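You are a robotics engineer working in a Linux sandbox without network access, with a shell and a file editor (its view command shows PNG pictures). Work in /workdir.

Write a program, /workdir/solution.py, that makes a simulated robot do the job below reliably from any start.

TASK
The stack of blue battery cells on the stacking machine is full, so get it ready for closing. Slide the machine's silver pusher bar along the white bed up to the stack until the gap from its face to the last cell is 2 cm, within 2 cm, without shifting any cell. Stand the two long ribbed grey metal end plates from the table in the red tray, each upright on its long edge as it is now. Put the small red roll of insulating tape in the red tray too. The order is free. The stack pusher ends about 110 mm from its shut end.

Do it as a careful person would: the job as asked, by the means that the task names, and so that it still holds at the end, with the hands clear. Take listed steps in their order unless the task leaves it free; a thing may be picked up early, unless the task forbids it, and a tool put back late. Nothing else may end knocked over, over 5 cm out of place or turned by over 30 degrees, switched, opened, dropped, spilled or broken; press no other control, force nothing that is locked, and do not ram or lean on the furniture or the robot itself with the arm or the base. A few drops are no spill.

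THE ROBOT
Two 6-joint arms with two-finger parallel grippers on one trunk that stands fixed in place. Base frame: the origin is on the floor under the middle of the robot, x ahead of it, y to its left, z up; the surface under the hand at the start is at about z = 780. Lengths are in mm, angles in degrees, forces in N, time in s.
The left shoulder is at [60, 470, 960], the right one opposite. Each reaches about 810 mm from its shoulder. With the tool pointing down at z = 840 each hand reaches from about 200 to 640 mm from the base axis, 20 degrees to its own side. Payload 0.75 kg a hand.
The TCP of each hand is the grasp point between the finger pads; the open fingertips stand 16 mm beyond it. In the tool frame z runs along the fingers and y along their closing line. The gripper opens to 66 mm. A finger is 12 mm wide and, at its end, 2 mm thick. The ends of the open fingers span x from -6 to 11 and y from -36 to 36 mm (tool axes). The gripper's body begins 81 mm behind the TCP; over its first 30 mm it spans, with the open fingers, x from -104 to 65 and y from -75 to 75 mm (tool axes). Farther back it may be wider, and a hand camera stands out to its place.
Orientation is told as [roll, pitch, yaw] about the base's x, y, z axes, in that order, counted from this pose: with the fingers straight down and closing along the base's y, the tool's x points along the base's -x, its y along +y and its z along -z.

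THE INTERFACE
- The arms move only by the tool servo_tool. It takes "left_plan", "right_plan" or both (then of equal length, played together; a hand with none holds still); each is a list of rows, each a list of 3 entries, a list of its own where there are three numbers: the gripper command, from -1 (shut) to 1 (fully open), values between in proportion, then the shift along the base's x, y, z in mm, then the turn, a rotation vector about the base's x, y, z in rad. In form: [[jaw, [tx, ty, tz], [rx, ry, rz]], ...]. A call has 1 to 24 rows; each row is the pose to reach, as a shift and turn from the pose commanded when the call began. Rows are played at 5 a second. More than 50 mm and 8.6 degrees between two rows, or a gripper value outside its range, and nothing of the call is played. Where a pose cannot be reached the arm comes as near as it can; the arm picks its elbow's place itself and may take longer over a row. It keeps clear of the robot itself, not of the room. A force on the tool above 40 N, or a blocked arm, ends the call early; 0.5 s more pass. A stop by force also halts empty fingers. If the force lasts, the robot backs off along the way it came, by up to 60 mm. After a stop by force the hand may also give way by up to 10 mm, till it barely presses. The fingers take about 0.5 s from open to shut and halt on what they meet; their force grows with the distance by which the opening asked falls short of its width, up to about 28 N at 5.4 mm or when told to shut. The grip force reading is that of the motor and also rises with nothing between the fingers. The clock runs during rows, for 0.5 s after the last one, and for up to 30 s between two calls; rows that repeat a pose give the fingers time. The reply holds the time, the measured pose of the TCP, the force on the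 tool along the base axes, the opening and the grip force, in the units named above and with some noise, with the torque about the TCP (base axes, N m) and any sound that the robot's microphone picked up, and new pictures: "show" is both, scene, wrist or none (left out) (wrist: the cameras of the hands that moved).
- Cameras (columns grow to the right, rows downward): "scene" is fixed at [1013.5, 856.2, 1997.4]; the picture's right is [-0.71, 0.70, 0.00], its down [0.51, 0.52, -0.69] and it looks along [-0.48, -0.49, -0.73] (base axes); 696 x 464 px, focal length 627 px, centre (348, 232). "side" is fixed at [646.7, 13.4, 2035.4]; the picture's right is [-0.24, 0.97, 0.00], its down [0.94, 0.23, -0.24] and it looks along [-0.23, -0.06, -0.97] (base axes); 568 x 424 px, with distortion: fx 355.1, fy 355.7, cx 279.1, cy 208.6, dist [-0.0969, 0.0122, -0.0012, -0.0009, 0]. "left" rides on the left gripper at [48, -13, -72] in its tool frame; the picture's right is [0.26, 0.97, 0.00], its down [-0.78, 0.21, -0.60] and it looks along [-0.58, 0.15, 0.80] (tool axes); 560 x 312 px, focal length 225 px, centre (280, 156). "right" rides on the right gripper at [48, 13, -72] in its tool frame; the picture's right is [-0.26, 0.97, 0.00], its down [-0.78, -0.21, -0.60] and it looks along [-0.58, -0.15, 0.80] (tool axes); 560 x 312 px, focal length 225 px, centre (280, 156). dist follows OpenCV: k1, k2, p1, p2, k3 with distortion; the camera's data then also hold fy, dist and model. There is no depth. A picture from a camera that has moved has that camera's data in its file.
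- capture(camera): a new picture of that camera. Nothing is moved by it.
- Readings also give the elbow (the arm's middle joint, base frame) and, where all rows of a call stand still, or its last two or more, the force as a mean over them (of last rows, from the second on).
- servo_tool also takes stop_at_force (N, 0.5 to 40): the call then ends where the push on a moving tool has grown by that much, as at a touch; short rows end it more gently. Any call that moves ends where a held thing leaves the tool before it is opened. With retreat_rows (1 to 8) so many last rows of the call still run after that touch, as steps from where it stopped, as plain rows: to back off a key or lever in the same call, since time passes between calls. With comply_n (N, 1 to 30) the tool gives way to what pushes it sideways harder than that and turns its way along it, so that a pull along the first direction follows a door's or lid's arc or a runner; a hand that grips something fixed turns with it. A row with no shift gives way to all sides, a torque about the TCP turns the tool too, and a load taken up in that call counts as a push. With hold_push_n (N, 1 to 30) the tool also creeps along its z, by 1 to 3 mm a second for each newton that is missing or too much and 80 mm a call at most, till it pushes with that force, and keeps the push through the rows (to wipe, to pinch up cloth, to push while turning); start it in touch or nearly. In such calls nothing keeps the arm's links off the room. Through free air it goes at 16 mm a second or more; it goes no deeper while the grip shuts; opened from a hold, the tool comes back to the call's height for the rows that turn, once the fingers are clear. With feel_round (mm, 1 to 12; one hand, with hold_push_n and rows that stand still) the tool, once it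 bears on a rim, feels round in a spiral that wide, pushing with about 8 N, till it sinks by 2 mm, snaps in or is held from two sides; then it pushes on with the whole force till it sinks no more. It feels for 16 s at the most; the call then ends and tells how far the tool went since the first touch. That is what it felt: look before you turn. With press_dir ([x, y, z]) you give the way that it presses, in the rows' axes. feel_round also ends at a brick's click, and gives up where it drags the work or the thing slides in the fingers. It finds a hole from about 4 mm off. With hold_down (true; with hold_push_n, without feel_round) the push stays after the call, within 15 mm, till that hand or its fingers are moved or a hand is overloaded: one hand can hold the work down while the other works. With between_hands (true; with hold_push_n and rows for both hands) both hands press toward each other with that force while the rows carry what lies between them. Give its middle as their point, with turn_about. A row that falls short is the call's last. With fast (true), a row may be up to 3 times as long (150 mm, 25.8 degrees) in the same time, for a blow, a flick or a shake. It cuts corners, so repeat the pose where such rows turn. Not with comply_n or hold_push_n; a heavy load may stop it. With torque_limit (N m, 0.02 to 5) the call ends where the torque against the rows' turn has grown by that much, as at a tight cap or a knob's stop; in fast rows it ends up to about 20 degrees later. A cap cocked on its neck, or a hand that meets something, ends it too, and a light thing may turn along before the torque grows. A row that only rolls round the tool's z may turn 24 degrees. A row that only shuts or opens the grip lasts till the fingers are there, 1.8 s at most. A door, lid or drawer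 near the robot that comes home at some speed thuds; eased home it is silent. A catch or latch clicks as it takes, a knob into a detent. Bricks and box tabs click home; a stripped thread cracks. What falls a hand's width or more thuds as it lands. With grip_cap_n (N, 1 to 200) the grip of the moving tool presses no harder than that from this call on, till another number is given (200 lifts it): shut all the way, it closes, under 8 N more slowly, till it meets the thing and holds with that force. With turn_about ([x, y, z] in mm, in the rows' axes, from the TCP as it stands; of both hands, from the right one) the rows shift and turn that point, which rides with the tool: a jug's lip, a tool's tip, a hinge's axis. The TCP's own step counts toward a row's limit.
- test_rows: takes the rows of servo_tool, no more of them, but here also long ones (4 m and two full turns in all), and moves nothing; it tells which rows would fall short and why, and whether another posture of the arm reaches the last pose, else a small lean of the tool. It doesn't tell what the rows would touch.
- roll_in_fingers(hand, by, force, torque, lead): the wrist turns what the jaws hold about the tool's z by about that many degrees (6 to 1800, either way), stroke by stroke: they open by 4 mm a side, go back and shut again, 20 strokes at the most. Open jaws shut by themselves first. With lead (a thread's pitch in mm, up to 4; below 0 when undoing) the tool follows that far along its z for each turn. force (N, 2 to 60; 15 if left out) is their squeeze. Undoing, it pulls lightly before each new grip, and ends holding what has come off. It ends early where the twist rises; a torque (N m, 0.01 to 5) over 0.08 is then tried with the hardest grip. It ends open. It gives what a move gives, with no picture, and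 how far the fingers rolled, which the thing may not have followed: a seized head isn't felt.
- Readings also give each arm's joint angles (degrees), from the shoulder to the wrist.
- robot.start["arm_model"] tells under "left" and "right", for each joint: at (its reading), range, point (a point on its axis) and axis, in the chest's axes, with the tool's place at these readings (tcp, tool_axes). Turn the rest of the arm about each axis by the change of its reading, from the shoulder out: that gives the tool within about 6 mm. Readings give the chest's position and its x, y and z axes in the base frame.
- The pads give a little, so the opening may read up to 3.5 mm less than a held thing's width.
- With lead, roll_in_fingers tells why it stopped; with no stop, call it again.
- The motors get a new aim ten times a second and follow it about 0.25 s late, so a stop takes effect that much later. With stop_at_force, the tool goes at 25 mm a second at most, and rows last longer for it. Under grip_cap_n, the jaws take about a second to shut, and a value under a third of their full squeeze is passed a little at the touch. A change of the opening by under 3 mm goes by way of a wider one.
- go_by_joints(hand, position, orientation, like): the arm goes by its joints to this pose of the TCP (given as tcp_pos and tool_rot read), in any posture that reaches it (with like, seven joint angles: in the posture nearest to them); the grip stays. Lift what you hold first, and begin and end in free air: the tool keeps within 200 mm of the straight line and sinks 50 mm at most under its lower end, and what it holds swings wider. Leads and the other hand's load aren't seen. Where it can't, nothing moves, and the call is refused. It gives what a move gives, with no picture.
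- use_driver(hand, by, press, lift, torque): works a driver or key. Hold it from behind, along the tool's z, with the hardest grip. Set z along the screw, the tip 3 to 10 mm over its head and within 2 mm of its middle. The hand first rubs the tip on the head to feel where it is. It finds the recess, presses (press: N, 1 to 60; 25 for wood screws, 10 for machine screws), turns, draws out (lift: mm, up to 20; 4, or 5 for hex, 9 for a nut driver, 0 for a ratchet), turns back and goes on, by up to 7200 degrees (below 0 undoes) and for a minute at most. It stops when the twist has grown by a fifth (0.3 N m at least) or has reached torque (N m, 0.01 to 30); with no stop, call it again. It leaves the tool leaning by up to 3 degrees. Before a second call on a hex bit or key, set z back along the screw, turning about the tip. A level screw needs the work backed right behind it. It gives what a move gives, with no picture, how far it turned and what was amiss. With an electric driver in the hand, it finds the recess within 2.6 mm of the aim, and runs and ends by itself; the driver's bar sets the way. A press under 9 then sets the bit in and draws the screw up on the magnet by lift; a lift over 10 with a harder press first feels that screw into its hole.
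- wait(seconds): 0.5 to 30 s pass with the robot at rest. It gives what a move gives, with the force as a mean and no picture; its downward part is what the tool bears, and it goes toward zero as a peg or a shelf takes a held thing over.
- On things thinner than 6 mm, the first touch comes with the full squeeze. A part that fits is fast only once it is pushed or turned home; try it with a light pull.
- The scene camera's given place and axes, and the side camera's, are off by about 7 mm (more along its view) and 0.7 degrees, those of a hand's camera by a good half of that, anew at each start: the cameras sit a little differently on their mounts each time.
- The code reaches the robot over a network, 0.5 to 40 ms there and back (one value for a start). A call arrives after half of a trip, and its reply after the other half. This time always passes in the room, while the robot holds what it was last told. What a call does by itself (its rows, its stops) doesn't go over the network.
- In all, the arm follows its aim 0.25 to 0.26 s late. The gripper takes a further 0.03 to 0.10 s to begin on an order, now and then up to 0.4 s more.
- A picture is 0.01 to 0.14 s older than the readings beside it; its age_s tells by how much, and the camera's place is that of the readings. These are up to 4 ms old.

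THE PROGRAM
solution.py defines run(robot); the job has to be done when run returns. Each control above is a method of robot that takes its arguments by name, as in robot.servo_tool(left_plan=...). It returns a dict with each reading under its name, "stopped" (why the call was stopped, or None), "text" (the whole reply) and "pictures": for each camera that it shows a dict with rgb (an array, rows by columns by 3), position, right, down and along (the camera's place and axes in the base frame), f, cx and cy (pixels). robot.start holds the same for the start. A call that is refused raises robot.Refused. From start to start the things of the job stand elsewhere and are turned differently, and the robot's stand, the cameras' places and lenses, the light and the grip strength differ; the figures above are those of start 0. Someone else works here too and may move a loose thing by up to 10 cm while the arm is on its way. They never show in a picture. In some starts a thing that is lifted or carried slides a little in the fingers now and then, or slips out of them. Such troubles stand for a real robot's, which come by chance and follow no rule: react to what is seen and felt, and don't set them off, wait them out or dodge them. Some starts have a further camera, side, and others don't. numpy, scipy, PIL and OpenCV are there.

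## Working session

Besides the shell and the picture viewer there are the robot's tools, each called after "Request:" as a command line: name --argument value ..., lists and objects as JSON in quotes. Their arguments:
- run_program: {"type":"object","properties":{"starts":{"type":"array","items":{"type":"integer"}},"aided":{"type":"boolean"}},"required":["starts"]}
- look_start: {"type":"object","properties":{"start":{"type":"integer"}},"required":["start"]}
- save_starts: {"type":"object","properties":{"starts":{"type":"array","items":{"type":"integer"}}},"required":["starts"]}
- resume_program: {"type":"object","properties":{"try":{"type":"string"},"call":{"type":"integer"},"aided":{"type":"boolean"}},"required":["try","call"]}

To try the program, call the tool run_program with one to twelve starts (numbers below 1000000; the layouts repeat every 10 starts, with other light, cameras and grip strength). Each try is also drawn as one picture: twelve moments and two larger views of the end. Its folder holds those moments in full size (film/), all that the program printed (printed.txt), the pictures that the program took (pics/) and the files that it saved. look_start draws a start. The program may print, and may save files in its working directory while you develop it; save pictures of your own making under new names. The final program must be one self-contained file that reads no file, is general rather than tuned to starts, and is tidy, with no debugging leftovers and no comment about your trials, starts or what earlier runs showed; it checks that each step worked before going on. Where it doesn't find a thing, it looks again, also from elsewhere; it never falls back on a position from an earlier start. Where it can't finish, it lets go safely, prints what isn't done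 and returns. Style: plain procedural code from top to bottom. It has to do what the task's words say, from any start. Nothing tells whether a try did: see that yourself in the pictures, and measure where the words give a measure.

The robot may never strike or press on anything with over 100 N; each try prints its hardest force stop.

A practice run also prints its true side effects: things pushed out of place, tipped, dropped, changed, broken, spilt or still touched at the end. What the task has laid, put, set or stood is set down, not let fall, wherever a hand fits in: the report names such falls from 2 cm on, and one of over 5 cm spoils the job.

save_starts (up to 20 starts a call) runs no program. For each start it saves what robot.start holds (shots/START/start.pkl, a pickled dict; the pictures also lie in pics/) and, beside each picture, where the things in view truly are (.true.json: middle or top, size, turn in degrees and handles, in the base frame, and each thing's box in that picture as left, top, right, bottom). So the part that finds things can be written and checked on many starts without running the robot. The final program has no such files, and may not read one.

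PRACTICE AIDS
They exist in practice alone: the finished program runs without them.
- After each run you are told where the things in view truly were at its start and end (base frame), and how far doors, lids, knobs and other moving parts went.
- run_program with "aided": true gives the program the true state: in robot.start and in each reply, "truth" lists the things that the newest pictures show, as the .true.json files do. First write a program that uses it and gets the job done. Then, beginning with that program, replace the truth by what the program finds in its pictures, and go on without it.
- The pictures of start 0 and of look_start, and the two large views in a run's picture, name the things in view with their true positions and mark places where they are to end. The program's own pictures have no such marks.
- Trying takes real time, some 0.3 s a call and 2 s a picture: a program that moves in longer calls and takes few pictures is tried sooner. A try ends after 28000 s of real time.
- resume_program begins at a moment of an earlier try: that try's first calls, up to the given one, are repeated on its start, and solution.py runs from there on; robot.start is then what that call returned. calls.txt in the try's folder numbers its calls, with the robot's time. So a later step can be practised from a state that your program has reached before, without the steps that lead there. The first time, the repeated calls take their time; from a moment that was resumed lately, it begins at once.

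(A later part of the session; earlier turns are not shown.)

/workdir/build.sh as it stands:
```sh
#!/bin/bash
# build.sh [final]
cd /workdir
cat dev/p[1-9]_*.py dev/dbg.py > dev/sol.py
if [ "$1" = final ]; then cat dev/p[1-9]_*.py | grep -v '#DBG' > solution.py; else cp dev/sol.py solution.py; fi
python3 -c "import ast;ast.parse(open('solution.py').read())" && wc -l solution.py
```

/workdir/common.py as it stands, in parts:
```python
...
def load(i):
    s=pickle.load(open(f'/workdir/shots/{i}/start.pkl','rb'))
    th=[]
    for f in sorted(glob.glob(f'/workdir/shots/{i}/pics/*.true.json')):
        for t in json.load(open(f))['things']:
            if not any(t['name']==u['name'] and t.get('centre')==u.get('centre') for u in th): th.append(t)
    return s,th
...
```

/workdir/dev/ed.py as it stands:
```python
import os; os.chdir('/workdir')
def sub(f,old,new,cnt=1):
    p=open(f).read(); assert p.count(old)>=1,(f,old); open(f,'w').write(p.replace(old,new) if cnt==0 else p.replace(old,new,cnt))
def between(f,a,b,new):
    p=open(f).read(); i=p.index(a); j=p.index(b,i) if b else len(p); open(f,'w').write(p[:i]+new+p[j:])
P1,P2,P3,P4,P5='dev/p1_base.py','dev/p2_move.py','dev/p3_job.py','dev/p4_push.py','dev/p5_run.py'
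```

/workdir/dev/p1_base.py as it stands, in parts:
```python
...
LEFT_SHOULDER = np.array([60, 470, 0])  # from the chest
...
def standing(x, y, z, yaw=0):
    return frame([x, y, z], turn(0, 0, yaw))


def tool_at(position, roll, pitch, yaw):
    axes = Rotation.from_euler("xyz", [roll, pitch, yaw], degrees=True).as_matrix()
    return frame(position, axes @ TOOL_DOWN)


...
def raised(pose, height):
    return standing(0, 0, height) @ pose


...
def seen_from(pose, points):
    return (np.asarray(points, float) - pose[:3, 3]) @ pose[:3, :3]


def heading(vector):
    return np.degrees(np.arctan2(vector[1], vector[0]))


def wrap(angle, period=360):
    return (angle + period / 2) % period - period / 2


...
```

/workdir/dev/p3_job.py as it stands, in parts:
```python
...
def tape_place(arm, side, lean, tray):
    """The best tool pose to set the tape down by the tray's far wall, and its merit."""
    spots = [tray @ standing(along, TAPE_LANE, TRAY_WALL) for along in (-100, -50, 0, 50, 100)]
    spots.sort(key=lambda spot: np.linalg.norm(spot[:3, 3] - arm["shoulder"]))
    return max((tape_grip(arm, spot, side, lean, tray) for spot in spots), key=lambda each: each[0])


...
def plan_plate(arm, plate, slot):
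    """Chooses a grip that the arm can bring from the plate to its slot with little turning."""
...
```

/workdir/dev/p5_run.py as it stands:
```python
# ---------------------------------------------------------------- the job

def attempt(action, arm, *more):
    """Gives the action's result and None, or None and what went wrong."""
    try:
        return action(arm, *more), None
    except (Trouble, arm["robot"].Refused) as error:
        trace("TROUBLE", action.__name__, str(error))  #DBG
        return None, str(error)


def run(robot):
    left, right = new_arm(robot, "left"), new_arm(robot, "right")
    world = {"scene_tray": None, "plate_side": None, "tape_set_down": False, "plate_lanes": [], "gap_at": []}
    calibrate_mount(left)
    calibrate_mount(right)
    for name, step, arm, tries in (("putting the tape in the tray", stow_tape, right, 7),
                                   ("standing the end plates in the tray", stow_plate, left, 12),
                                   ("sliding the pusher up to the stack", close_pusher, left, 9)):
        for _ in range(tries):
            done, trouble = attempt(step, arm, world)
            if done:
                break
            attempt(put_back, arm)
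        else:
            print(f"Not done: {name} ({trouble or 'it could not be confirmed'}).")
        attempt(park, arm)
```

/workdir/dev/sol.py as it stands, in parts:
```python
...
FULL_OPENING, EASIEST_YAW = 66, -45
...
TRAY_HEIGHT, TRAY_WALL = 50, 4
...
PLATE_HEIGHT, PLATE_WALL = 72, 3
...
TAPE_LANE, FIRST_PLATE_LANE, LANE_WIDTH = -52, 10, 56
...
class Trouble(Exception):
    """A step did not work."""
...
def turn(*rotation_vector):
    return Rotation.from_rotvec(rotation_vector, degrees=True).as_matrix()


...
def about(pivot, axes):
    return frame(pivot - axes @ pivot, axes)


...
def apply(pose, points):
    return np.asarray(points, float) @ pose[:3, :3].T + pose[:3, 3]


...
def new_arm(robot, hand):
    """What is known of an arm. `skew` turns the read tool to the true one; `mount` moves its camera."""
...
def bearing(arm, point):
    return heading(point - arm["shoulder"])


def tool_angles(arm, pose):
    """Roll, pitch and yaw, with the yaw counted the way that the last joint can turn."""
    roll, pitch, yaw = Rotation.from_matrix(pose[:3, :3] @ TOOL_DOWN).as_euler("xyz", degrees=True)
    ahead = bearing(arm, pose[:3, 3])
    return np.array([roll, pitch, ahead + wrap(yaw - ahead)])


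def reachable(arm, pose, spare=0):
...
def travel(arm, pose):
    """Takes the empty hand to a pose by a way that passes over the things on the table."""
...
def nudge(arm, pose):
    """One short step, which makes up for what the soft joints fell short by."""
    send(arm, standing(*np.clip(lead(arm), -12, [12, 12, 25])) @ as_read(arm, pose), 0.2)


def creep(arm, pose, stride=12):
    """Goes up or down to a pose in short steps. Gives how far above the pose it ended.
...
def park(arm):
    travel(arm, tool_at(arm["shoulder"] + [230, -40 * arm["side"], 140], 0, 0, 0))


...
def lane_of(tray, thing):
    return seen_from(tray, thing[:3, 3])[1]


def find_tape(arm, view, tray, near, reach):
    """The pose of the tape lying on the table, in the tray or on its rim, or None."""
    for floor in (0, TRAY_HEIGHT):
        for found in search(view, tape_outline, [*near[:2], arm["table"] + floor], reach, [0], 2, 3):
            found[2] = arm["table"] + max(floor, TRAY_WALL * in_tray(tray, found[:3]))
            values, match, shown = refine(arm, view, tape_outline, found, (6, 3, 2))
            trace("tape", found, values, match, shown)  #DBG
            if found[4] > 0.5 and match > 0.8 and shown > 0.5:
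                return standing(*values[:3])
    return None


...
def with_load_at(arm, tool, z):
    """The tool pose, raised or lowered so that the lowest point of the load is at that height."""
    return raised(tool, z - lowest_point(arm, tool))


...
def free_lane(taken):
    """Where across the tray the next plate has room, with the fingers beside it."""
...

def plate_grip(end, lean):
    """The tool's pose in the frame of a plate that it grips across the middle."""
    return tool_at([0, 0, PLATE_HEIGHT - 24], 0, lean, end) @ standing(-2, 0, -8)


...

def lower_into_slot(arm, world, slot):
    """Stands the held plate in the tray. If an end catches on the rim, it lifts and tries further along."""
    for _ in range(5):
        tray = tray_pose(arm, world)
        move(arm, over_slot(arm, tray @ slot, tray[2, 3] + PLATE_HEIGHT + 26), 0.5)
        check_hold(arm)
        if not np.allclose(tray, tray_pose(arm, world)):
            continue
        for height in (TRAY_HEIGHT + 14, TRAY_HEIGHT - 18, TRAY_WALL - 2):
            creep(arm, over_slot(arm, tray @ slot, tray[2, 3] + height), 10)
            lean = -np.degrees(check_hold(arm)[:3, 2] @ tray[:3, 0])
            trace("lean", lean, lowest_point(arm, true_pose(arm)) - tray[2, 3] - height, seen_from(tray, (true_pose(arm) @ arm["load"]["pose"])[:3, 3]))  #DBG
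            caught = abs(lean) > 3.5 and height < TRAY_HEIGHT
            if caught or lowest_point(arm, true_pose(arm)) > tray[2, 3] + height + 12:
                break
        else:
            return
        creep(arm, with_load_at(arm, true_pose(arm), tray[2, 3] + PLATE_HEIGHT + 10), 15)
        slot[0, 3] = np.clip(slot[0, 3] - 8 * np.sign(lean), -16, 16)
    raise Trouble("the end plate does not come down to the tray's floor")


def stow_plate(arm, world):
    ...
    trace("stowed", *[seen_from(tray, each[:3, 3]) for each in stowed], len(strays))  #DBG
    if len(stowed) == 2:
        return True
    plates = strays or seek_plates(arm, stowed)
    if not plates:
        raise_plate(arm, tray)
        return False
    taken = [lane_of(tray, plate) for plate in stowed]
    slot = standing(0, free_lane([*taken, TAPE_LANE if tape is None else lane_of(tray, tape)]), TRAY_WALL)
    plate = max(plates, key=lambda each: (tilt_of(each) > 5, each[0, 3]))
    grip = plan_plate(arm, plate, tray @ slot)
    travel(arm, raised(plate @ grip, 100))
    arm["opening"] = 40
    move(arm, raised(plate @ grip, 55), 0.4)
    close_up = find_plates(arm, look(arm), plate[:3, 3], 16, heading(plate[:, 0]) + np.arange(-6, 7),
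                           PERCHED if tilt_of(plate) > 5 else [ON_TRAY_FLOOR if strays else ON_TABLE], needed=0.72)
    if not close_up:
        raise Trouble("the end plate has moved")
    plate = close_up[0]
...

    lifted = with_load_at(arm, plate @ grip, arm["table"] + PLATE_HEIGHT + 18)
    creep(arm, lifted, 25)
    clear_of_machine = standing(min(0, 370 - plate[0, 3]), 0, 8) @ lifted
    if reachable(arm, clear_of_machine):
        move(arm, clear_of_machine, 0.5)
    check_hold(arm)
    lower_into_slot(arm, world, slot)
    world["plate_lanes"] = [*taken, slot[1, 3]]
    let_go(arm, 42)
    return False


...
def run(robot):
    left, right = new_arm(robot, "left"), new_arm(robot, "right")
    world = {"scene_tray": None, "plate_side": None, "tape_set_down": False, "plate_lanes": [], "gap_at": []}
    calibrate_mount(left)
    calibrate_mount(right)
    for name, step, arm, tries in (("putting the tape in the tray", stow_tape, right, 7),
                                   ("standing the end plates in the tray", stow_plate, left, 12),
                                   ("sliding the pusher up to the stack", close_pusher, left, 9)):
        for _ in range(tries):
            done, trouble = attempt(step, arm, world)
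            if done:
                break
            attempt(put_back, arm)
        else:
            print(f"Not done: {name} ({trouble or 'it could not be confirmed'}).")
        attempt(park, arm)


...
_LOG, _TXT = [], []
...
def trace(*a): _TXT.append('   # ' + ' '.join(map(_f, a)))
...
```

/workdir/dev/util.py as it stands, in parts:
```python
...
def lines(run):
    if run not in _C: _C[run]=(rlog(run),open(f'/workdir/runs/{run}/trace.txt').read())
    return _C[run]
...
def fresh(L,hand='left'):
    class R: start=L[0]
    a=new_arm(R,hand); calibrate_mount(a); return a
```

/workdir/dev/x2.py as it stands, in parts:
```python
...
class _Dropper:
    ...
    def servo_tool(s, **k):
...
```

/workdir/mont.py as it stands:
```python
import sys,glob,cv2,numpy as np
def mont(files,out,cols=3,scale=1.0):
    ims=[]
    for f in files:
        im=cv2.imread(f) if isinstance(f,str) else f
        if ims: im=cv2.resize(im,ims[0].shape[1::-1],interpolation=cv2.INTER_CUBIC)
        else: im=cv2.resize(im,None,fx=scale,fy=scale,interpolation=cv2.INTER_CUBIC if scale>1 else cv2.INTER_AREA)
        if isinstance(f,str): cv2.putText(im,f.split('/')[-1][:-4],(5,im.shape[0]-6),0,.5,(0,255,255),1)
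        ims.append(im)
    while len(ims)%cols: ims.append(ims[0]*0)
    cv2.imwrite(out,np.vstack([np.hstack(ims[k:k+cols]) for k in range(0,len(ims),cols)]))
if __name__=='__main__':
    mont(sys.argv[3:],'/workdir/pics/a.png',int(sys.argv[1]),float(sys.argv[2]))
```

```bash
cd /workdir; for r in 025_start643:0:50 025_start665:6:22; do IFS=: read a b c <<< $r; echo $a; awk -v b=$b -v c=$c '/^[0-9]+ /{n=$1} n>=b&&n<=c' runs/$a/trace.txt | grep -v 'capture\|watch\|scene t' | sed 's/\.0\b//g' | cut -c1-150; done
```

```text
025_start643
   # mount left [3.4 -2.1 -3.8 -0.13 0.12 -0.03] 0.98
   # mount right [-2.6 0.75 1.1 0.00 -0.08 -0.08] 0.86
2 r t5 d[-129 574 -224] p[170.4 99.1 929.2] r[-1.2 -29.9 8.4] F[  0 -29  -4] o66.1
3 r t6 d[0 0 0] p[170.7 100.7 928.6] r[-1.2 -30.1 8.5] F[  0 -18  -1] o66.1 PIC TRUE  tape [361, -123, 789] -130 0
   # calibrate right [386.2 107.1 783.8 8.3 -1.6 3.5 -2.4] 1.00 0.81 5
   # tape [508.2 211.1 787.8 0.00 0.53] [503 208.6 787.7 -0.01 -0.02 -0.15 0.00] 0.39 1.00
   # tape [532.2 53.1 787.8 0.00 0.47] [526.6 58.7 787.6 -0.00 -0.04 -0.20 -0.01] 0.47 1.00
   # tape [494.2 209.1 787.8 0.00 0.44] [497.5 207.6 788 0.00 -0.12 0.05 0.00] 0.42 1.00
   # tape [546.2 79.1 833.8 0.00 0.54] [545.2 80.7 834.1 0.02 0.08 -0.10 -0.00] 0.92 1.00
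   # tape way 1 0 -inf
   # TROUBLE stow_tape the tape or the tray is out of reach
7 r t8 d[10 1 18] p[177.7 101.4 930.3] r[-1.9 -28.9 11] F[ 0 -2 -4] o66.1
8 r t9 d[0 0 0] p[178.1 102.4 930.2] r[-1.7 -28.9 11] F[ 0 14 -2] o66.1 PIC TRUE  tape [361, -123, 789] -130 0
   # calibrate right [386.6 106.8 783.6 8.3 -1.5 3.6 -2.3] 1.00 0.83 5
   # tape [510.6 202.8 787.6 0.00 0.59] [506.4 198.3 787.4 0.00 0.03 -0.16 0.00] 0.75 1.00
   # tape [530.6 56.8 787.6 0.00 0.58] [526.1 59.4 787.4 0.01 0.11 -0.28 -0.00] 0.69 1.00
   # tape [498.6 210.8 787.6 0.00 0.49] [500.4 207.6 787.8 0.01 -0.02 0.03 0.00] 0.64 1.00
   # tape [394.6 174.8 833.6 0.00 0.60] [401.4 172.4 832.9 0.01 -0.02 -0.57 0.00] 0.78 1.00
   # tape [408.6 68.8 833.6 0.00 0.59] [412.5 73.8 832.8 -0.02 0.02 -0.62 -0.01] 0.53 1.00
   # tape [550.6 70.8 833.6 0.00 0.56] [550.9 72.6 833.7 0.01 0.17 -0.15 -0.00] 0.89 1.00
   # tape way 1 0 -inf
   # TROUBLE stow_tape the tape or the tray is out of reach
12 r t11 d[-0 0 0] p[178.3 102.5 930.7] r[-1.6 -28.9 11] F[ 0 13 -1] o66.1
13 r t12 d[0 0 0] p[178.3 102.4 930.9] r[-1.5 -28.9 10.9] F[-1 12 -1] o66.1 PIC TRUE  tape [361, -123, 789] -130 0
   # calibrate right [386.7 106.9 783.5 8.3 -1.5 3.5 -2.3] 1.00 0.84 5
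   # tape [510.7 202.9 787.5 0.00 0.57] [505.9 198.2 787.5 0.00 0.06 -0.15 0.00] 0.72 1.00
   # tape [530.7 54.9 787.5 0.00 0.56] [526.7 58.3 787.3 -0.00 -0.02 -0.30 -0.00] 0.64 1.00
   # tape [258.7 178.9 787.5 0.00 0.45] [256.8 176.5 787.5 -0.00 0.01 -0.01 0.00] 0.28 1.00
   # tape [408.7 68.9 833.5 0.00 0.58] [416.1 73.5 832.9 -0.12 0.21 -0.62 -0.01] 0.75 1.00
   # tape [550.7 72.9 833.5 0.00 0.56] [551.4 73.4 833.8 0.01 0.15 -0.05 -0.00] 0.94 1.00
   # tape way 1 0 -inf
   # TROUBLE stow_tape the tape or the tray is out of reach
17 r t14 d[0 0 0] p[178.7 102.5 931.6] r[-1.4 -28.9 10.9] F[ 0 15  0] o66.1
18 r t15 d[0 0 0] p[178.7 102.5 931.7] r[-1.4 -28.9 10.9] F[ 0 13  0] o66.1 PIC TRUE  tape [361, -123, 789] -130 0
   # calibrate right [386.4 107.2 783.6 8.3 -1.4 3.6 -2.3] 1.00 0.83 5
   # tape [528.4 53.2 787.6 0.00 0.58] [525.2 58.7 787.5 0.00 -0.03 -0.16 -0.01] 0.61 1.00
   # tape [512.4 205.2 787.6 0.00 0.57] [509.1 200 787.3 0.00 -0.06 -0.28 0.01] 0.75 1.00
   # tape [518.4 43.2 787.6 0.00 0.45] [521.7 48.4 787.4 0.00 0.01 -0.25 -0.01] 0.64 1.00
   # tape [550.4 71.2 833.6 0.00 0.60] [552.5 73.4 833.8 -0.03 0.02 -0.17 -0.00] 0.86 1.00
   # tape way 1 0 -inf
   # TROUBLE stow_tape the tape or the tray is out of reach
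22 r t17 d[0 0 0] p[178.9 102.6 935] r[-1.5 -28.9 10.9] F[  0 -18  -6] o66.1
23 r t18 d[0 0 0] p[179.1 102.7 936] r[-1.4 -28.9 10.9] F[ -1 -18  -6] o66.1 PIC TRUE  tape [361, -123, 789] -130 0
   # calibrate right [386.6 107.2 783.6 8.3 -1.4 3.6 -2.2] 1.00 0.84 5
   # tape [536.6 49.2 787.6 0.00 0.52] [529.4 58.1 787.4 0.00 -0.08 -0.21 -0.01] 0.58 1.00
   # tape [512.6 211.2 787.6 0.00 0.52] [508 208.7 787.4 -0.00 -0.04 -0.21 0.00] 0.56 1.00
   # tape [258.6 177.2 787.6 0.00 0.47] [256 176.4 787.6 -0.00 -0.01 -0.00 -0.00] 0.28 1.00
   # tape [552.6 75.2 833.6 0.00 0.57] [554.1 74.2 834 -0.02 0.10 -0.01 0.00] 0.89 1.00
   # tape way 1 0 -inf
   # TROUBLE stow_tape the tape or the tray is out of reach
27 r t20 d[0 0 0] p[179.2 103.1 936.6] r[-1.3 -29 10.8] F[ -1 -14  -5] o66.1
28 r t21 d[0 0 0] p[179.2 103.1 936.8] r[-1.2 -29 10.8] F[  0 -13  -5] o66.1 PIC TRUE  tape [361, -123, 789] -130 0
   # calibrate right [386.4 106.9 783.7 8.3 -1.5 3.6 -2.3] 1.00 0.85 5
   # tape [510.4 210.9 787.7 0.00 0.55] [505.9 208.1 787.7 -0.00 -0.01 -0.05 0.00] 0.44 1.00
   # tape [534.4 46.9 787.7 0.00 0.49] [528.8 58.1 787.5 0.01 -0.03 -0.13 -0.01] 0.50 1.00
   # tape [496.4 208.9 787.7 0.00 0.49] [500.7 207.1 788.1 -0.00 -0.06 0.15 0.00] 0.44 1.00
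   # tape [414.4 70.9 833.7 0.00 0.56] [415.1 76.3 833.9 0.01 0.09 0.04 -0.01] 0.44 1.00
   # tape [542.4 24.9 833.7 0.00 0.54] [547.8 24.2 833.7 0.01 -0.30 -0.12 -0.00] 0.81 1.00
32 r t25 d[121 -229 29] p[299.4 -123.5 970.9] r[-2.5 17.9 52.4] F[ -7 -12  -7] o66.1
33 r t26 d[0 0 0] p[300.1 -124.4 971.1] r[-2.5 18 52.4] F[ -7 -10  -7] o66.1 PIC TRUE  tape [361, -123, 789] -130 0
   # tape [360 -120 783.7 0.00 0.98] [360.7 -118.8 782.5 -0.13 0.02 -0.23 -0.00] 1.00 1.00
   # tape way -1 0 39.00
34 r t27 d[42 22 -88] p[341.5 -101.8 882.6] r[-3.2 -1 51.3] F[11 15 -1] o66.1
35 r t28 d[0 0 -35] p[342.6 -101.2 861.7] r[-3 -3 51.6] F[2 5 5] o34.1
36 r t29 d[0 0 0] p[342.6 -101.4 861.1] r[-3 -2.9 51.5] F[1 3 6] o34.1 PIC TRUE  tape [361, -123, 789] -130 0
   # tape [356.7 -112.8 783.7 0.00 0.86] [359.5 -113.1 780.2 4.8 0.01 -0.30 -0.00] 1.00 0.94
37 r t30 d[0 5 -12] p[343.1 -100.3 845.9] r[-3 -2.4 51.3] F[-4 -8  4] o34.1
38 r t31 d[-0 4 -9] p[342.2 -97.7 836.3] r[-3 -2.3 51.3] F[ -7 -11   3] o34.1
39 r t32 d[1 1 -11] p[342.3 -96.3 824.4] r[-3.1 -2.1 51.3] F[ -9 -13   4] o34.1
40 r t32 d[1 -0 -11] p[343.2 -93.8 815.4] r[-3 -2.5 51.3] F[-4 -6  4] o34.1
41 r t33 d[-0 -3 -14] p[343.1 -93.6 803.7] r[-3 -3 51.4] F[2 4 6] o34.1
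42 r t34 d[-0 -3 -2] p[342.8 -95.1 800.7] r[-3 -3 51.4] F[2 4 6] o34.1
43 r t35 d[0 -1 1] p[343.3 -96.6 800.3] r[-3 -3 51.3] F[3 6 4] o34.1
44 r t36 d[0 0 0] p[342.7 -98.5 798.2] r[-3.3 -2.9 51.4] F[5 7 4] o0
45 r t36 d[0 0 0] p[342.6 -98.7 798] r[-3.3 -2.8 51.4] F[3 5 4] o0 PIC TRUE  tape [400, -83, 789] -132 0
   # TROUBLE stow_tape the tape is not between the fingers
47 r t38 d[-2 -1 123] p[339.7 -104.2 898.6] r[-3.6 -0.50 51.3] F[ -2  -1 -10] o0
48 r t41 d[-162 204 31] p[177.8 99.5 948.6] r[0.10 -28.7 10.7] F[ -1 -28  -5] o65.7
49 r t41 d[0 0 0] p[178.3 100.4 948.6] r[0 -29 10.4] F[  0 -32  -5] o65.7 PIC TRUE  tape [400, -83, 789] -132 0
   # calibrate right [386.4 107 783.4 8.3 -1.4 3.6 -2.3] 1.00 0.87 5
025_start665
   # tape [560.7 125.4 784.5 0.00 0.51] [556.6 123.2 784.2 0.00 0.17 -0.11 -0.00] 0.64 1.00
   # tape [576.7 139.4 784.5 0.00 0.46] [573.7 140.4 784.3 -0.01 0.07 -0.08 -0.00] 0.42 1.00
   # tape [266.7 -2.6 784.5 0.00 0.44] [268.1 -2.9 784.6 0.00 -0.01 -0.00 0.00] 0.25 1.00
   # tape [516.7 93.4 830.5 0.00 0.52] [516 91.1 830.2 -0.00 0.07 -0.22 0.00] 0.58 1.00
   # tape [526.7 103.4 830.5 0.00 0.49] [524.9 101.9 830.8 0.00 -0.13 0.20 0.00] 0.28 1.00
   # tape [508.7 105.4 830.5 0.00 0.39] [510.8 103.2 830.6 -0.00 0.00 0.09 0.00] 0.44 1.00
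8 r t8 d[-30 -121 -45] p[289.9 -148.3 967.9] r[0.90 19.3 49] F[10 15  0] o65.9
9 r t9 d[0 0 0] p[289.2 -149.6 968] r[0.90 19.4 49] F[11 16  0] o65.9 PIC TRUE  tape [331, -140, 789] -1 0
   # tape [328 -136 780.5 0.00 0.98] [328.5 -135 779.6 -0.02 0.03 -0.12 -0.00] 1.00 1.00
   # tape way 1 0 39.00
10 r t10 d[58 3 -91] p[345.1 -149.7 882.2] r[1.1 -0.80 50.9] F[ 7  9 -1] o65.9
11 r t11 d[0 0 -35] p[346.8 -149.2 857.4] r[0.90 -2.3 50.9] F[2 3 6] o34.1
12 r t12 d[0 0 0] p[346.7 -149.4 856.7] r[0.90 -2.3 50.9] F[1 2 5] o34.1 PIC TRUE  tape [331, -140, 789] -1 0
   # tape [330.5 -135 780.5 0.00 0.76] [331 -134.4 779.4 0.01 0.09 -0.08 0.00] 1.00 0.83
13 r t13 d[4 2 -11] p[348.5 -149.6 844.6] r[0.90 -1.9 50.9] F[-3 -2  4] o34.1
14 r t14 d[2 2 -10] p[349.3 -148.8 831.6] r[0.90 -1.5 50.9] F[-10 -10   2] o34.1
15 r t15 d[1 1 -9] p[350.5 -147.7 822.9] r[0.90 -1.5 50.9] F[ -9 -11   3] o34.1
16 r t16 d[0 0 -11] p[352.3 -145.5 813.6] r[0.90 -1.9 50.9] F[-3 -4  4] o34.1
17 r t17 d[-2 -2 -13] p[352.2 -145.3 802.9] r[0.90 -2.3 50.8] F[2 3 5] o34.1
18 r t18 d[-2 -2 -3] p[350.5 -147 799.9] r[0.90 -2.3 50.8] F[2 2 4] o34.1
19 r t18 d[0 0 0] p[349.6 -146.7 799.8] r[1.2 -2.3 50.8] F[2 3 5] o0
20 r t19 d[0 0 0] p[349.5 -146.9 799.6] r[1.2 -2.2 50.8] F[1 3 4] o0 PIC TRUE  tape [347, -202, 789] -4 0
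   # TROUBLE stow_tape the tape is not between the fingers
```

```bash
cd /workdir/dev; cat > t34.py <<'E'
import glob,re,pickle,numpy as np,sys
tp=[];fp=[]
for g in sys.argv[1:]:
 for run in sorted(glob.glob('/workdir/runs/'+g)):
    L=pickle.load(open(run+'/log.pkl','rb')); true=None
    for l in open(run+'/trace.txt'):
        m=re.match(r'(\d+) ([lr]) .*p\[(.*?)\].*PIC',l)
        if m:
            i=int(m.group(1)); h=m.group(2); z=float(m.group(3).split()[2])
            P=[u for u in L[i][2].get('truth',[]) if u['name']=='insulating tape']
            if P: true=np.array(P[0]['centre'])
        m=re.match(r'   # tape \[(.*?)\] \[(.*?)\] (\S+) (\S+)',l)
        if m and true is not None:
            f=np.array(m.group(1).split(),float); mt,sh=float(m.group(3)),float(m.group(4))
            row=(f[4],mt,sh,run[-12:],i,h,round(z),round(f[2]))
            (tp if np.linalg.norm(f[:2]-true[:2])<22 and abs(f[2]+9-true[2])<20 else fp).append(row)
print(len(tp),len(fp))
for r in sorted(r for r in tp if r[6]>890)[:14]: print('T far',*r)
for r in sorted(r for r in tp if r[6]<=890)[:8]: print('T near',*r)
for r in sorted((r for r in fp if r[1]>0.75),reverse=True)[:10]: print('F',*r)
print(sorted((r[0] for r in fp),reverse=True)[:5])
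E
python3 t34.py '01[01567]*' '025*'
```

```text
395 917
T far 0.44 1.0 0.47 /010_start29 51 l 1036 784
T far 0.49 1.0 0.53 015_start398 84 l 1051 784
T far 0.53 1.0 0.56 025_start709 58 l 1047 786
T far 0.55 0.33 1.0 016_start506 254 l 1036 786
T far 0.55 0.36 1.0 016_start506 314 l 1037 786
T far 0.55 0.36 1.0 016_start506 329 l 1037 786
T far 0.56 0.31 1.0 016_start506 200 l 1035 786
T far 0.56 0.33 1.0 016_start506 299 l 1035 787
T far 0.56 0.36 1.0 016_start506 269 l 1037 786
T far 0.57 0.33 1.0 016_start506 239 l 1038 786
T far 0.62 0.91 0.92 011_start108 199 l 1055 784
T far 0.64 1.0 0.69 016_start500 34 r 982 778
T far 0.68 1.0 0.72 025_start709 126 l 1028 786
T far 0.72 1.0 0.78 025_start709 189 l 1046 786
T near 0.76 1.0 0.83 025_start665 12 r 857 780
T near 0.78 0.97 0.86 015_start376 25 r 855 779
T near 0.78 1.0 0.83 /010_start71 11 r 857 781
T near 0.79 1.0 0.83 /010_start46 12 r 856 778
T near 0.79 1.0 0.83 015_start321 11 r 856 781
T near 0.79 1.0 0.83 025_start676 12 r 857 780
T near 0.79 1.0 0.86 016_start501 11 r 858 782
T near 0.79 1.0 0.86 016_start506 12 r 857 779
F 0.6 0.86 1.0 025_start643 18 r 932 834
F 0.6 0.78 1.0 025_start643 8 r 930 834
F 0.57 0.89 1.0 025_start643 23 r 936 834
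F 0.56 0.94 1.0 025_start643 13 r 931 834
F 0.56 0.89 1.0 025_start643 8 r 930 834
F 0.54 0.92 1.0 025_start643 3 r 929 834
F 0.54 0.81 1.0 025_start643 28 r 937 834
F 0.53 0.78 1.0 016_start502 33 r 1034 783
F 0.48 0.83 1.0 017_start503 3 r 928 835
F 0.3 0.77 0.36 016_start506 71 r 970 779
[np.float64(0.66), np.float64(0.65), np.float64(0.65), np.float64(0.64), np.float64(0.64)]
```

```bash
cd /workdir/dev; python3 - <<'E'
from ed import *
sub(P2,'if found[4] > 0.5 and match > 0.8','if found[4] > 0.75 * shown and match > 0.8')
sub(P5,'right, 7)','right, 10)')
E
cd ..; ./build.sh; for r in 025_start676:130:153; do IFS=: read a b c <<< $r; echo $a; awk -v b=$b -v c=$c '/^[0-9]+ /{n=$1} n>=b&&n<=c' runs/$a/trace.txt | grep -v 'capture\|watch\|scene t' | sed 's/\.0\b//g' | cut -c1-150; done
```

```text
1143 solution.py
025_start676
130 l t132 d[0 0 0] p[273.2 449.3 834.8] r[-1.1 -3.5 -89.3] F[ 3  2 12] o25.8 PIC TRUE plate [274, 456, 816] -4 0
   # hold [1.8 -0.32 -1.5 0.46 0.67 -0.89] 0.96 1
   # held at [273.2 453.2 816.4] -90.08 0.78
131 l t132 d[0 0 8] p[268.9 449.3 835.2] r[-2.4 -3.5 -89.5] F[  5  -1 -12] o25.8
132 l t133 d[5 0 15] p[268.3 449.1 847.1] r[-3.5 -3.4 -89.6] F[  0   0 -18] o25.8
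133 l t134 d[5 0 3] p[273.8 449 851.6] r[-3.1 -3.5 -89.7] F[ -5  -1 -14] o25.8
134 l t135 d[-0 1 -1] p[274.2 449.4 851.9] r[-3.1 -3.5 -89.6] F[ -3  -1 -10] o25.8
135 l t136 d[-1 0 -2] p[275.2 449.7 851.7] r[-2.8 -3.5 -89.5] F[ 0  0 -5] o25.8
136 l t136 d[0 0 0] p[275.3 449.7 851.8] r[-2.8 -3.4 -89.5] F[ 0  0 -5] o25.8 PIC TRUE plate [275, 457, 833] -4 2
   # hold [0.18 -0.21 -0.51 0.32 0.10 -0.03] 0.95 1
   # held at [274.5 453.9 833.9] -90.38 2.56
137 l t137 d[-2 -0 20] p[272.4 449.8 866.8] r[-3.3 -3.5 -89.5] F[  3   0 -12] o28.3
138 l t139 d[1 -0 24] p[277 449.6 883.9] r[-2.5 -3.5 -89.6] F[1 0 8] o0 !stopped in row 4 (left hand): the held thing left the tool; the commanded pos
   # TROUBLE stow_plate the left arm was stopped: stopped in row 4 (left hand): the held thing left the tool; the commanded pose is now the measured o
140 l t140 d[0 0 38] p[272.4 449.1 911.6] r[-4.4 -3.5 -89.6] F[  0   0 -10] o0
141 l t143 d[-20 -432 116] p[258.3 21.1 1030.8] r[0.20 8 -5.7] F[-12  22 -10] o65.6
142 l t144 d[0 0 0] p[258.5 19.6 1030.8] r[0.20 8 -5.6] F[-11  25 -11] o65.6 PIC TRUE  tape [266, 1, 793] 162 0
   # calibrate left [369.8 50.4 781.7 173 0.43 -2.7 -1.4] 0.99 0.90 24
   # tape [265.8 4.4 785.7 0.00 0.96] [266.2 5.3 785.4 0.00 -0.00 -0.03 -0.00] 1.00 1.00
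   # plate? [369.8 62.4 781.7 -9 0.90] [373 63.9 780.7 -9.1 0.23 -0.45 -0.00] 0.98 1.00 0.00
   # stowed [1.5 13.8 3.1] 0
145 l t149 d[-20 496 56] p[238.2 510 1087.6] r[-1.7 17.3 -89.1] F[10 -2  9] o65.6
146 l t149 d[0 0 0] p[238 510.9 1087.4] r[-1.8 17.3 -89.1] F[ 8 -4  7] o65.6 PIC TRUE plate [271, 457, 816] -4 0
   # plate? [269 452.2 781.7 -92.5 0.90] [269.9 448.2 778.7 -93.1 -0.49 -0.26 0.00] 0.99 1.00 0.00
   # plate? [265 462.2 781.7 -90.5 0.62] [263.7 464.2 780.7 -91.2 -0.18 -0.22 0.00] 0.73 1.00 16.00
   # plate? [265 470.2 781.7 -90.5 0.64] [262.7 470.5 780.2 -90.8 -0.03 -0.24 0.00] 0.75 1.00 19.00
   # plate way (0, 0)
147 l t154 d[32 -67 -159] p[269.3 443.9 934.7] r[-0.70 -2.3 -91.5] F[ 2 -2  7] o65.6
148 l t155 d[0 0 -45] p[270.7 444.4 890.7] r[-0.60 -2.7 -91.6] F[ 1 -1  8] o39.8
149 l t155 d[0 0 0] p[269.8 444.7 889.7] r[-0.60 -2.7 -91.6] F[ 3 -1  8] o39.8 PIC TRUE plate [271, 457, 816] -4 0
   # plate? [268.9 454.2 781.7 -91.1 0.61] [270.1 452.8 779.3 -90.9 -0.07 -0.17 -0.00] 0.97 0.65 0.00
150 l t156 d[0 6 -11] p[270.6 451 879.2] r[-0.50 -2.7 -89.9] F[ 1 -1  8] o39.8
151 l t157 d[-0 -0 -11] p[270.9 451.1 868.2] r[-0.50 -2.6 -89.7] F[ 3 -1  8] o39.8
152 l t158 d[-1 -0 -11] p[270.4 451.2 858] r[-0.50 -2.6 -89.7] F[ 2 -1  9] o39.8
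153 l t159 d[-0 -0 -12] p[268.6 451.1 845.8] r[-0.50 -2.6 -89.7] F[ 2 -1  8] o39.8
```

```bash
cd /workdir/dev; cat > t35.py <<'E'
from util import *
L,T=lines('025_start610')
R=fresh(L,'right'); Lf=fresh(L,'left')
def can_look(arm,thing,distance,share):
    ahead=bearing(arm,thing[:3,3]); yaw=ahead+share*wrap(heading(thing[:,0])-ahead,180)
    toward=np.array([-0.55,0.15*arm['side'],0.82])
    for pitch in range(20,-41,-5):
        if reachable(arm,tool_at(thing[:3,3],0,pitch,yaw)@standing(*-distance*toward),15): return pitch
def orient(t):
    return t if seen_from(t,LEFT_SHOULDER)[1]>0 else t@standing(0,0,0,180)
print('tape lean needed (right arm) / look pitch right; rows y, cols x')
for yaw in (-30,0,30,90):
    print('yaw',yaw)
    for y in (-40,20,80,120,160,200):
        o=[]
        for x in (340,380,420,460):
            t=orient(standing(x,y,780,yaw))
            ln=next((l for l in (0,10,20,30) if max(tape_place(R,s,l,t)[0] for s in (1,-1))>-np.inf),None)
            pl=[]
            for lane in (10,66):
                try: plan_plate(Lf,standing(300,420,780,-90),t@standing(0,lane,4)); pl.append(sol._TXT[-1].split(',')[-1].strip(') '))
                except Trouble: pl.append('X')
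            o.append('%4s/%4s p%-8s'%(ln,can_look(R,raised(t,50),240,1),','.join(pl)))
        print('  y%4d'%y,*o)
print('plates')
t=orient(standing(390,70,780,0))
for yaw in (0,45,90,135):
    print('yaw',yaw)
    for y in (280,360,440,520):
        o=[]
        for x in (255,280,350,450,520):
            try: plan_plate(Lf,standing(x,y,780,yaw),t@standing(0,10,4)); o.append(sol._TXT[-1].split('way')[-1])
            except Trouble: o.append(' X')
        print('  y',y,*o)
E
python3 t35.py
```

```text
tape lean needed (right arm) / look pitch right; rows y, cols x
yaw -30
  y -40    0/None p-10,0       0/None p-20,-10     0/None p-20,-20     0/None p-30,-30 
  y  20    0/None p0,0         0/None p0,0         0/None p-10,-10     0/None p-20,-10 
  y  80    0/None p0,0         0/None p0,0        10/None p0,0        20/None p-10,0   
  y 120   10/None p0,0        20/None p0,0        20/None p0,0        30/None p0,0     
  y 160   20/None p0,0        30/None p0,0        30/None p0,0      None/None p0,0     
  y 200   30/None p0,0      None/None p0,0      None/None p0,0      None/None p0,0     
yaw 0
  y -40    0/   5 p-20,0       0/   0 p-30,0       0/  -5 p-30,-10     0/  -5 pX,-20   
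  y  20    0/ -15 p0,0         0/ -15 p0,0         0/ -20 p-10,0       0/ -20 p-20,-10 
  y  80    0/None p0,0         0/None p0,0         0/None p0,0         0/None p0,0     
  y 120    0/None p0,0         0/None p0,0        10/None p0,0        20/None p0,0     
  y 160   10/None p0,0        20/None p0,0        20/None p0,0        30/None p0,0     
  y 200   20/None p0,0        30/None p0,0        30/None p0,0      None/None p0,0     
yaw 30
  y -40    0/  10 pX,0         0/  10 pX,0         0/   5 pX,10        0/   5 pX,X     
  y  20    0/   5 p0,0         0/   0 p0,0         0/   0 p30,0        0/  -5 pX,0     
  y  80    0/  -5 p0,0         0/ -10 p0,0         0/ -10 p0,0         0/ -10 p0,0     
  y 120    0/ -10 p0,0         0/ -15 p0,0         0/ -15 p0,0        10/ -15 p0,0     
  y 160    0/ -20 p0,0         0/ -20 p0,0        10/ -20 p0,0        20/ -25 p0,0     
  y 200   20/ -30 p0,0        20/ -30 p0,0        30/ -30 p0,0        30/ -30 p0,0     
yaw 90
  y -40    0/  15 p-10,0       0/  15 p-20,-10     0/  10 p-30,-20     0/   5 p30,-20  
  y  20    0/  10 p0,0         0/   5 p0,0         0/   5 p-10,0       0/   0 p-20,-10 
  y  80    0/   0 p0,0         0/   0 p0,0        10/  -5 p0,0        20/ -10 p0,0     
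  y 120    0/  -5 p0,0        20/  -5 p0,0        20/ -10 p0,0        30/ -15 p0,0     
  y 160   20/ -10 p0,0        30/ -10 p0,0        30/ -15 p0,0      None/ -20 p0,0     
  y 200   30/ -15 p0,0      None/ -15 p0,0      None/ -20 p0,0      None/ -25 p0,0     
plates
yaw 0
  y 280  (0, 0)  (0, 0)  (0, 0)  (0, 0)  (0, 0)
  y 360  (0, 0)  (0, 0)  (0, 0)  (0, 0)  (0, 0)
  y 440  (0, 0)  (0, 0)  (0, 0)  (0, 0)  (0, 0)
  y 520  (0, 0)  (0, 0)  (0, 0)  (0, 0)  (0, 0)
yaw 45
  y 280  (0, 0)  (0, 0)  (0, 0)  (0, 0)  (0, 0)
  y 360  (0, 0)  (0, 0)  (0, 0)  (0, 0)  (0, 0)
  y 440  (0, 0)  (0, 0)  (0, 0)  (0, 0)  (0, 0)
  y 520  (0, 0)  (0, 0)  (0, 0)  (0, 0)  (0, 0)
yaw 90
  y 280  (180, 0)  (180, 0)  (180, 0)  (180, 0)  (180, 0)
  y 360  (180, 0)  (180, 0)  (180, 0)  (180, 0)  (180, 0)
  y 440  (180, 0)  (180, 0)  (180, 0)  (180, 0)  (180, 0)
  y 520  (180, 0)  (180, 0)  (180, 0)  (180, 0)  (180, 0)
yaw 135
  y 280  (180, 0)  (180, 0)  (180, 0)  (180, 0)  (180, 0)
  y 360  (180, 0)  (180, 0)  (180, 0)  (180, 0)  (180, 0)
  y 440  (180, 0)  (180, 0)  (180, 0)  (180, 0)  (180, 0)
  y 520  (180, 0)  (180, 0)  (180, 0)  (180, 0)  (180, 0)
```

```bash
cd /workdir/dev; python3 - <<'E'
from ed import *
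between(P3,'def plate_grip','def lower_into_slot','''def tipped(slot, angle):
    """The slot with the plate's top leaning toward the arm, which lets the arm reach farther."""
    return about(slot[:3, 3], turn(-angle, 0, 0)) @ slot


def plan_plate(arm, plate, tray, lane):
    """A grip across the plate's middle and a slot in that lane that the arm reaches with little turning."""
    ways = []
    for end, flip, lean, tip in itertools.product((0, 180), (0, 180), range(-30, 31, 10), (0, 4, 8)):
        grip = tool_at([0, 0, PLATE_HEIGHT - 24], 0, lean, end) @ standing(-2, 0, -8)
        slot = standing(0, lane, TRAY_WALL, flip)
        poses = plate @ grip, tray @ tipped(slot, tip) @ grip
        if all(reachable(arm, raised(pose, up), 12) for pose in poses for up in (0, 100)):
            first, last = (tool_angles(arm, pose)[2] - EASIEST_YAW for pose in poses)
            ways.append((abs(last - first) + (abs(first) + abs(last)) / 2 + 4 * (abs(lean) + tip), grip, slot))
            ways[-1] += ((end, flip, lean, tip),)  #DBG
    if not ways:
        raise Trouble("an end plate or the tray is out of reach")
    trace("plate way", min(ways, key=lambda way: way[0])[3])  #DBG
    return min(ways, key=lambda way: way[0])[1:3]


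def over_slot(arm, tray, slot, height):
    """The tool pose that holds the plate over its slot, with its foot that high above the table."""
    for tip in range(0, 13, 2):
        tool = tray @ tipped(slot, tip) @ np.linalg.inv(arm["load"]["pose"])
        tool = with_load_at(arm, tool, tray[2, 3] + height)
        if reachable(arm, tool, 10):
            if tip: trace("tip", tip)  #DBG
            return tool
    raise Trouble("the tray is out of reach")


''')
sub(P3,'over_slot(arm, tray @ slot, tray[2, 3] + PLATE_HEIGHT + 26)','over_slot(arm, tray, slot, PLATE_HEIGHT + 26)')
sub(P3,'over_slot(arm, tray @ slot, tray[2, 3] + height)','over_slot(arm, tray, slot, height)')
sub(P3,'''    slot = standing(0, free_lane([*taken, TAPE_LANE if tape is None else lane_of(tray, tape)]), TRAY_WALL)
''','''    lane = free_lane([*taken, TAPE_LANE if tape is None else lane_of(tray, tape)])
''')
sub(P3,'grip = plan_plate(arm, plate, tray @ slot)','grip, slot = plan_plate(arm, plate, tray, lane)')
sub(P3,'[*taken, slot[1, 3]]','[*taken, lane]')
E
cat > x4.py <<'E'

# practice harness: first pushes the tray elsewhere, to make a new layout
_run3 = _run
def _run(robot):
    a = new_arm(robot, "left"); b = new_arm(robot, "right")
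    u = [u for u in robot.start["truth"] if u["name"] == "reject tray"][0]
    t = standing(*u["centre"][:2], 780, wrap(u["yaw"], 180))
    way = -36 if u["centre"][1] < 80 else 45
    arm = a if way < 0 else b
    p = apply(t, [0, -np.sign(way) * 100, 48])
    P = lambda d: tool_at(p + [0, d, 0], 0, 0, 0)
    travel(arm, raised(P(-np.sign(way) * 25), 100)); arm["opening"] = 0
    creep(arm, P(-np.sign(way) * 25), 30)
    for d in np.linspace(-np.sign(way) * 25, way - 6 * np.sign(way), 6): nudge(arm, P(d))
    nudge(arm, P(d - 12 * np.sign(way)))
    park(arm)
    robot.start = robot.servo_tool(left_plan=[[1, [0, 0, 0], [0, 0, 0]]], right_plan=[[1, [0, 0, 0], [0, 0, 0]]], show="both")
    aim, made = arm["aim"], new_arm
    def patched(robot, hand):
        x = made(robot, hand); x["aim"] = (a if hand == "left" else b)["aim"]; return x
    globals()["new_arm"] = patched
    _run3(robot)
E
cd ..; ./build.sh; cat dev/sol.py dev/x4.py > solution.py
```

```text
1142 solution.py
```

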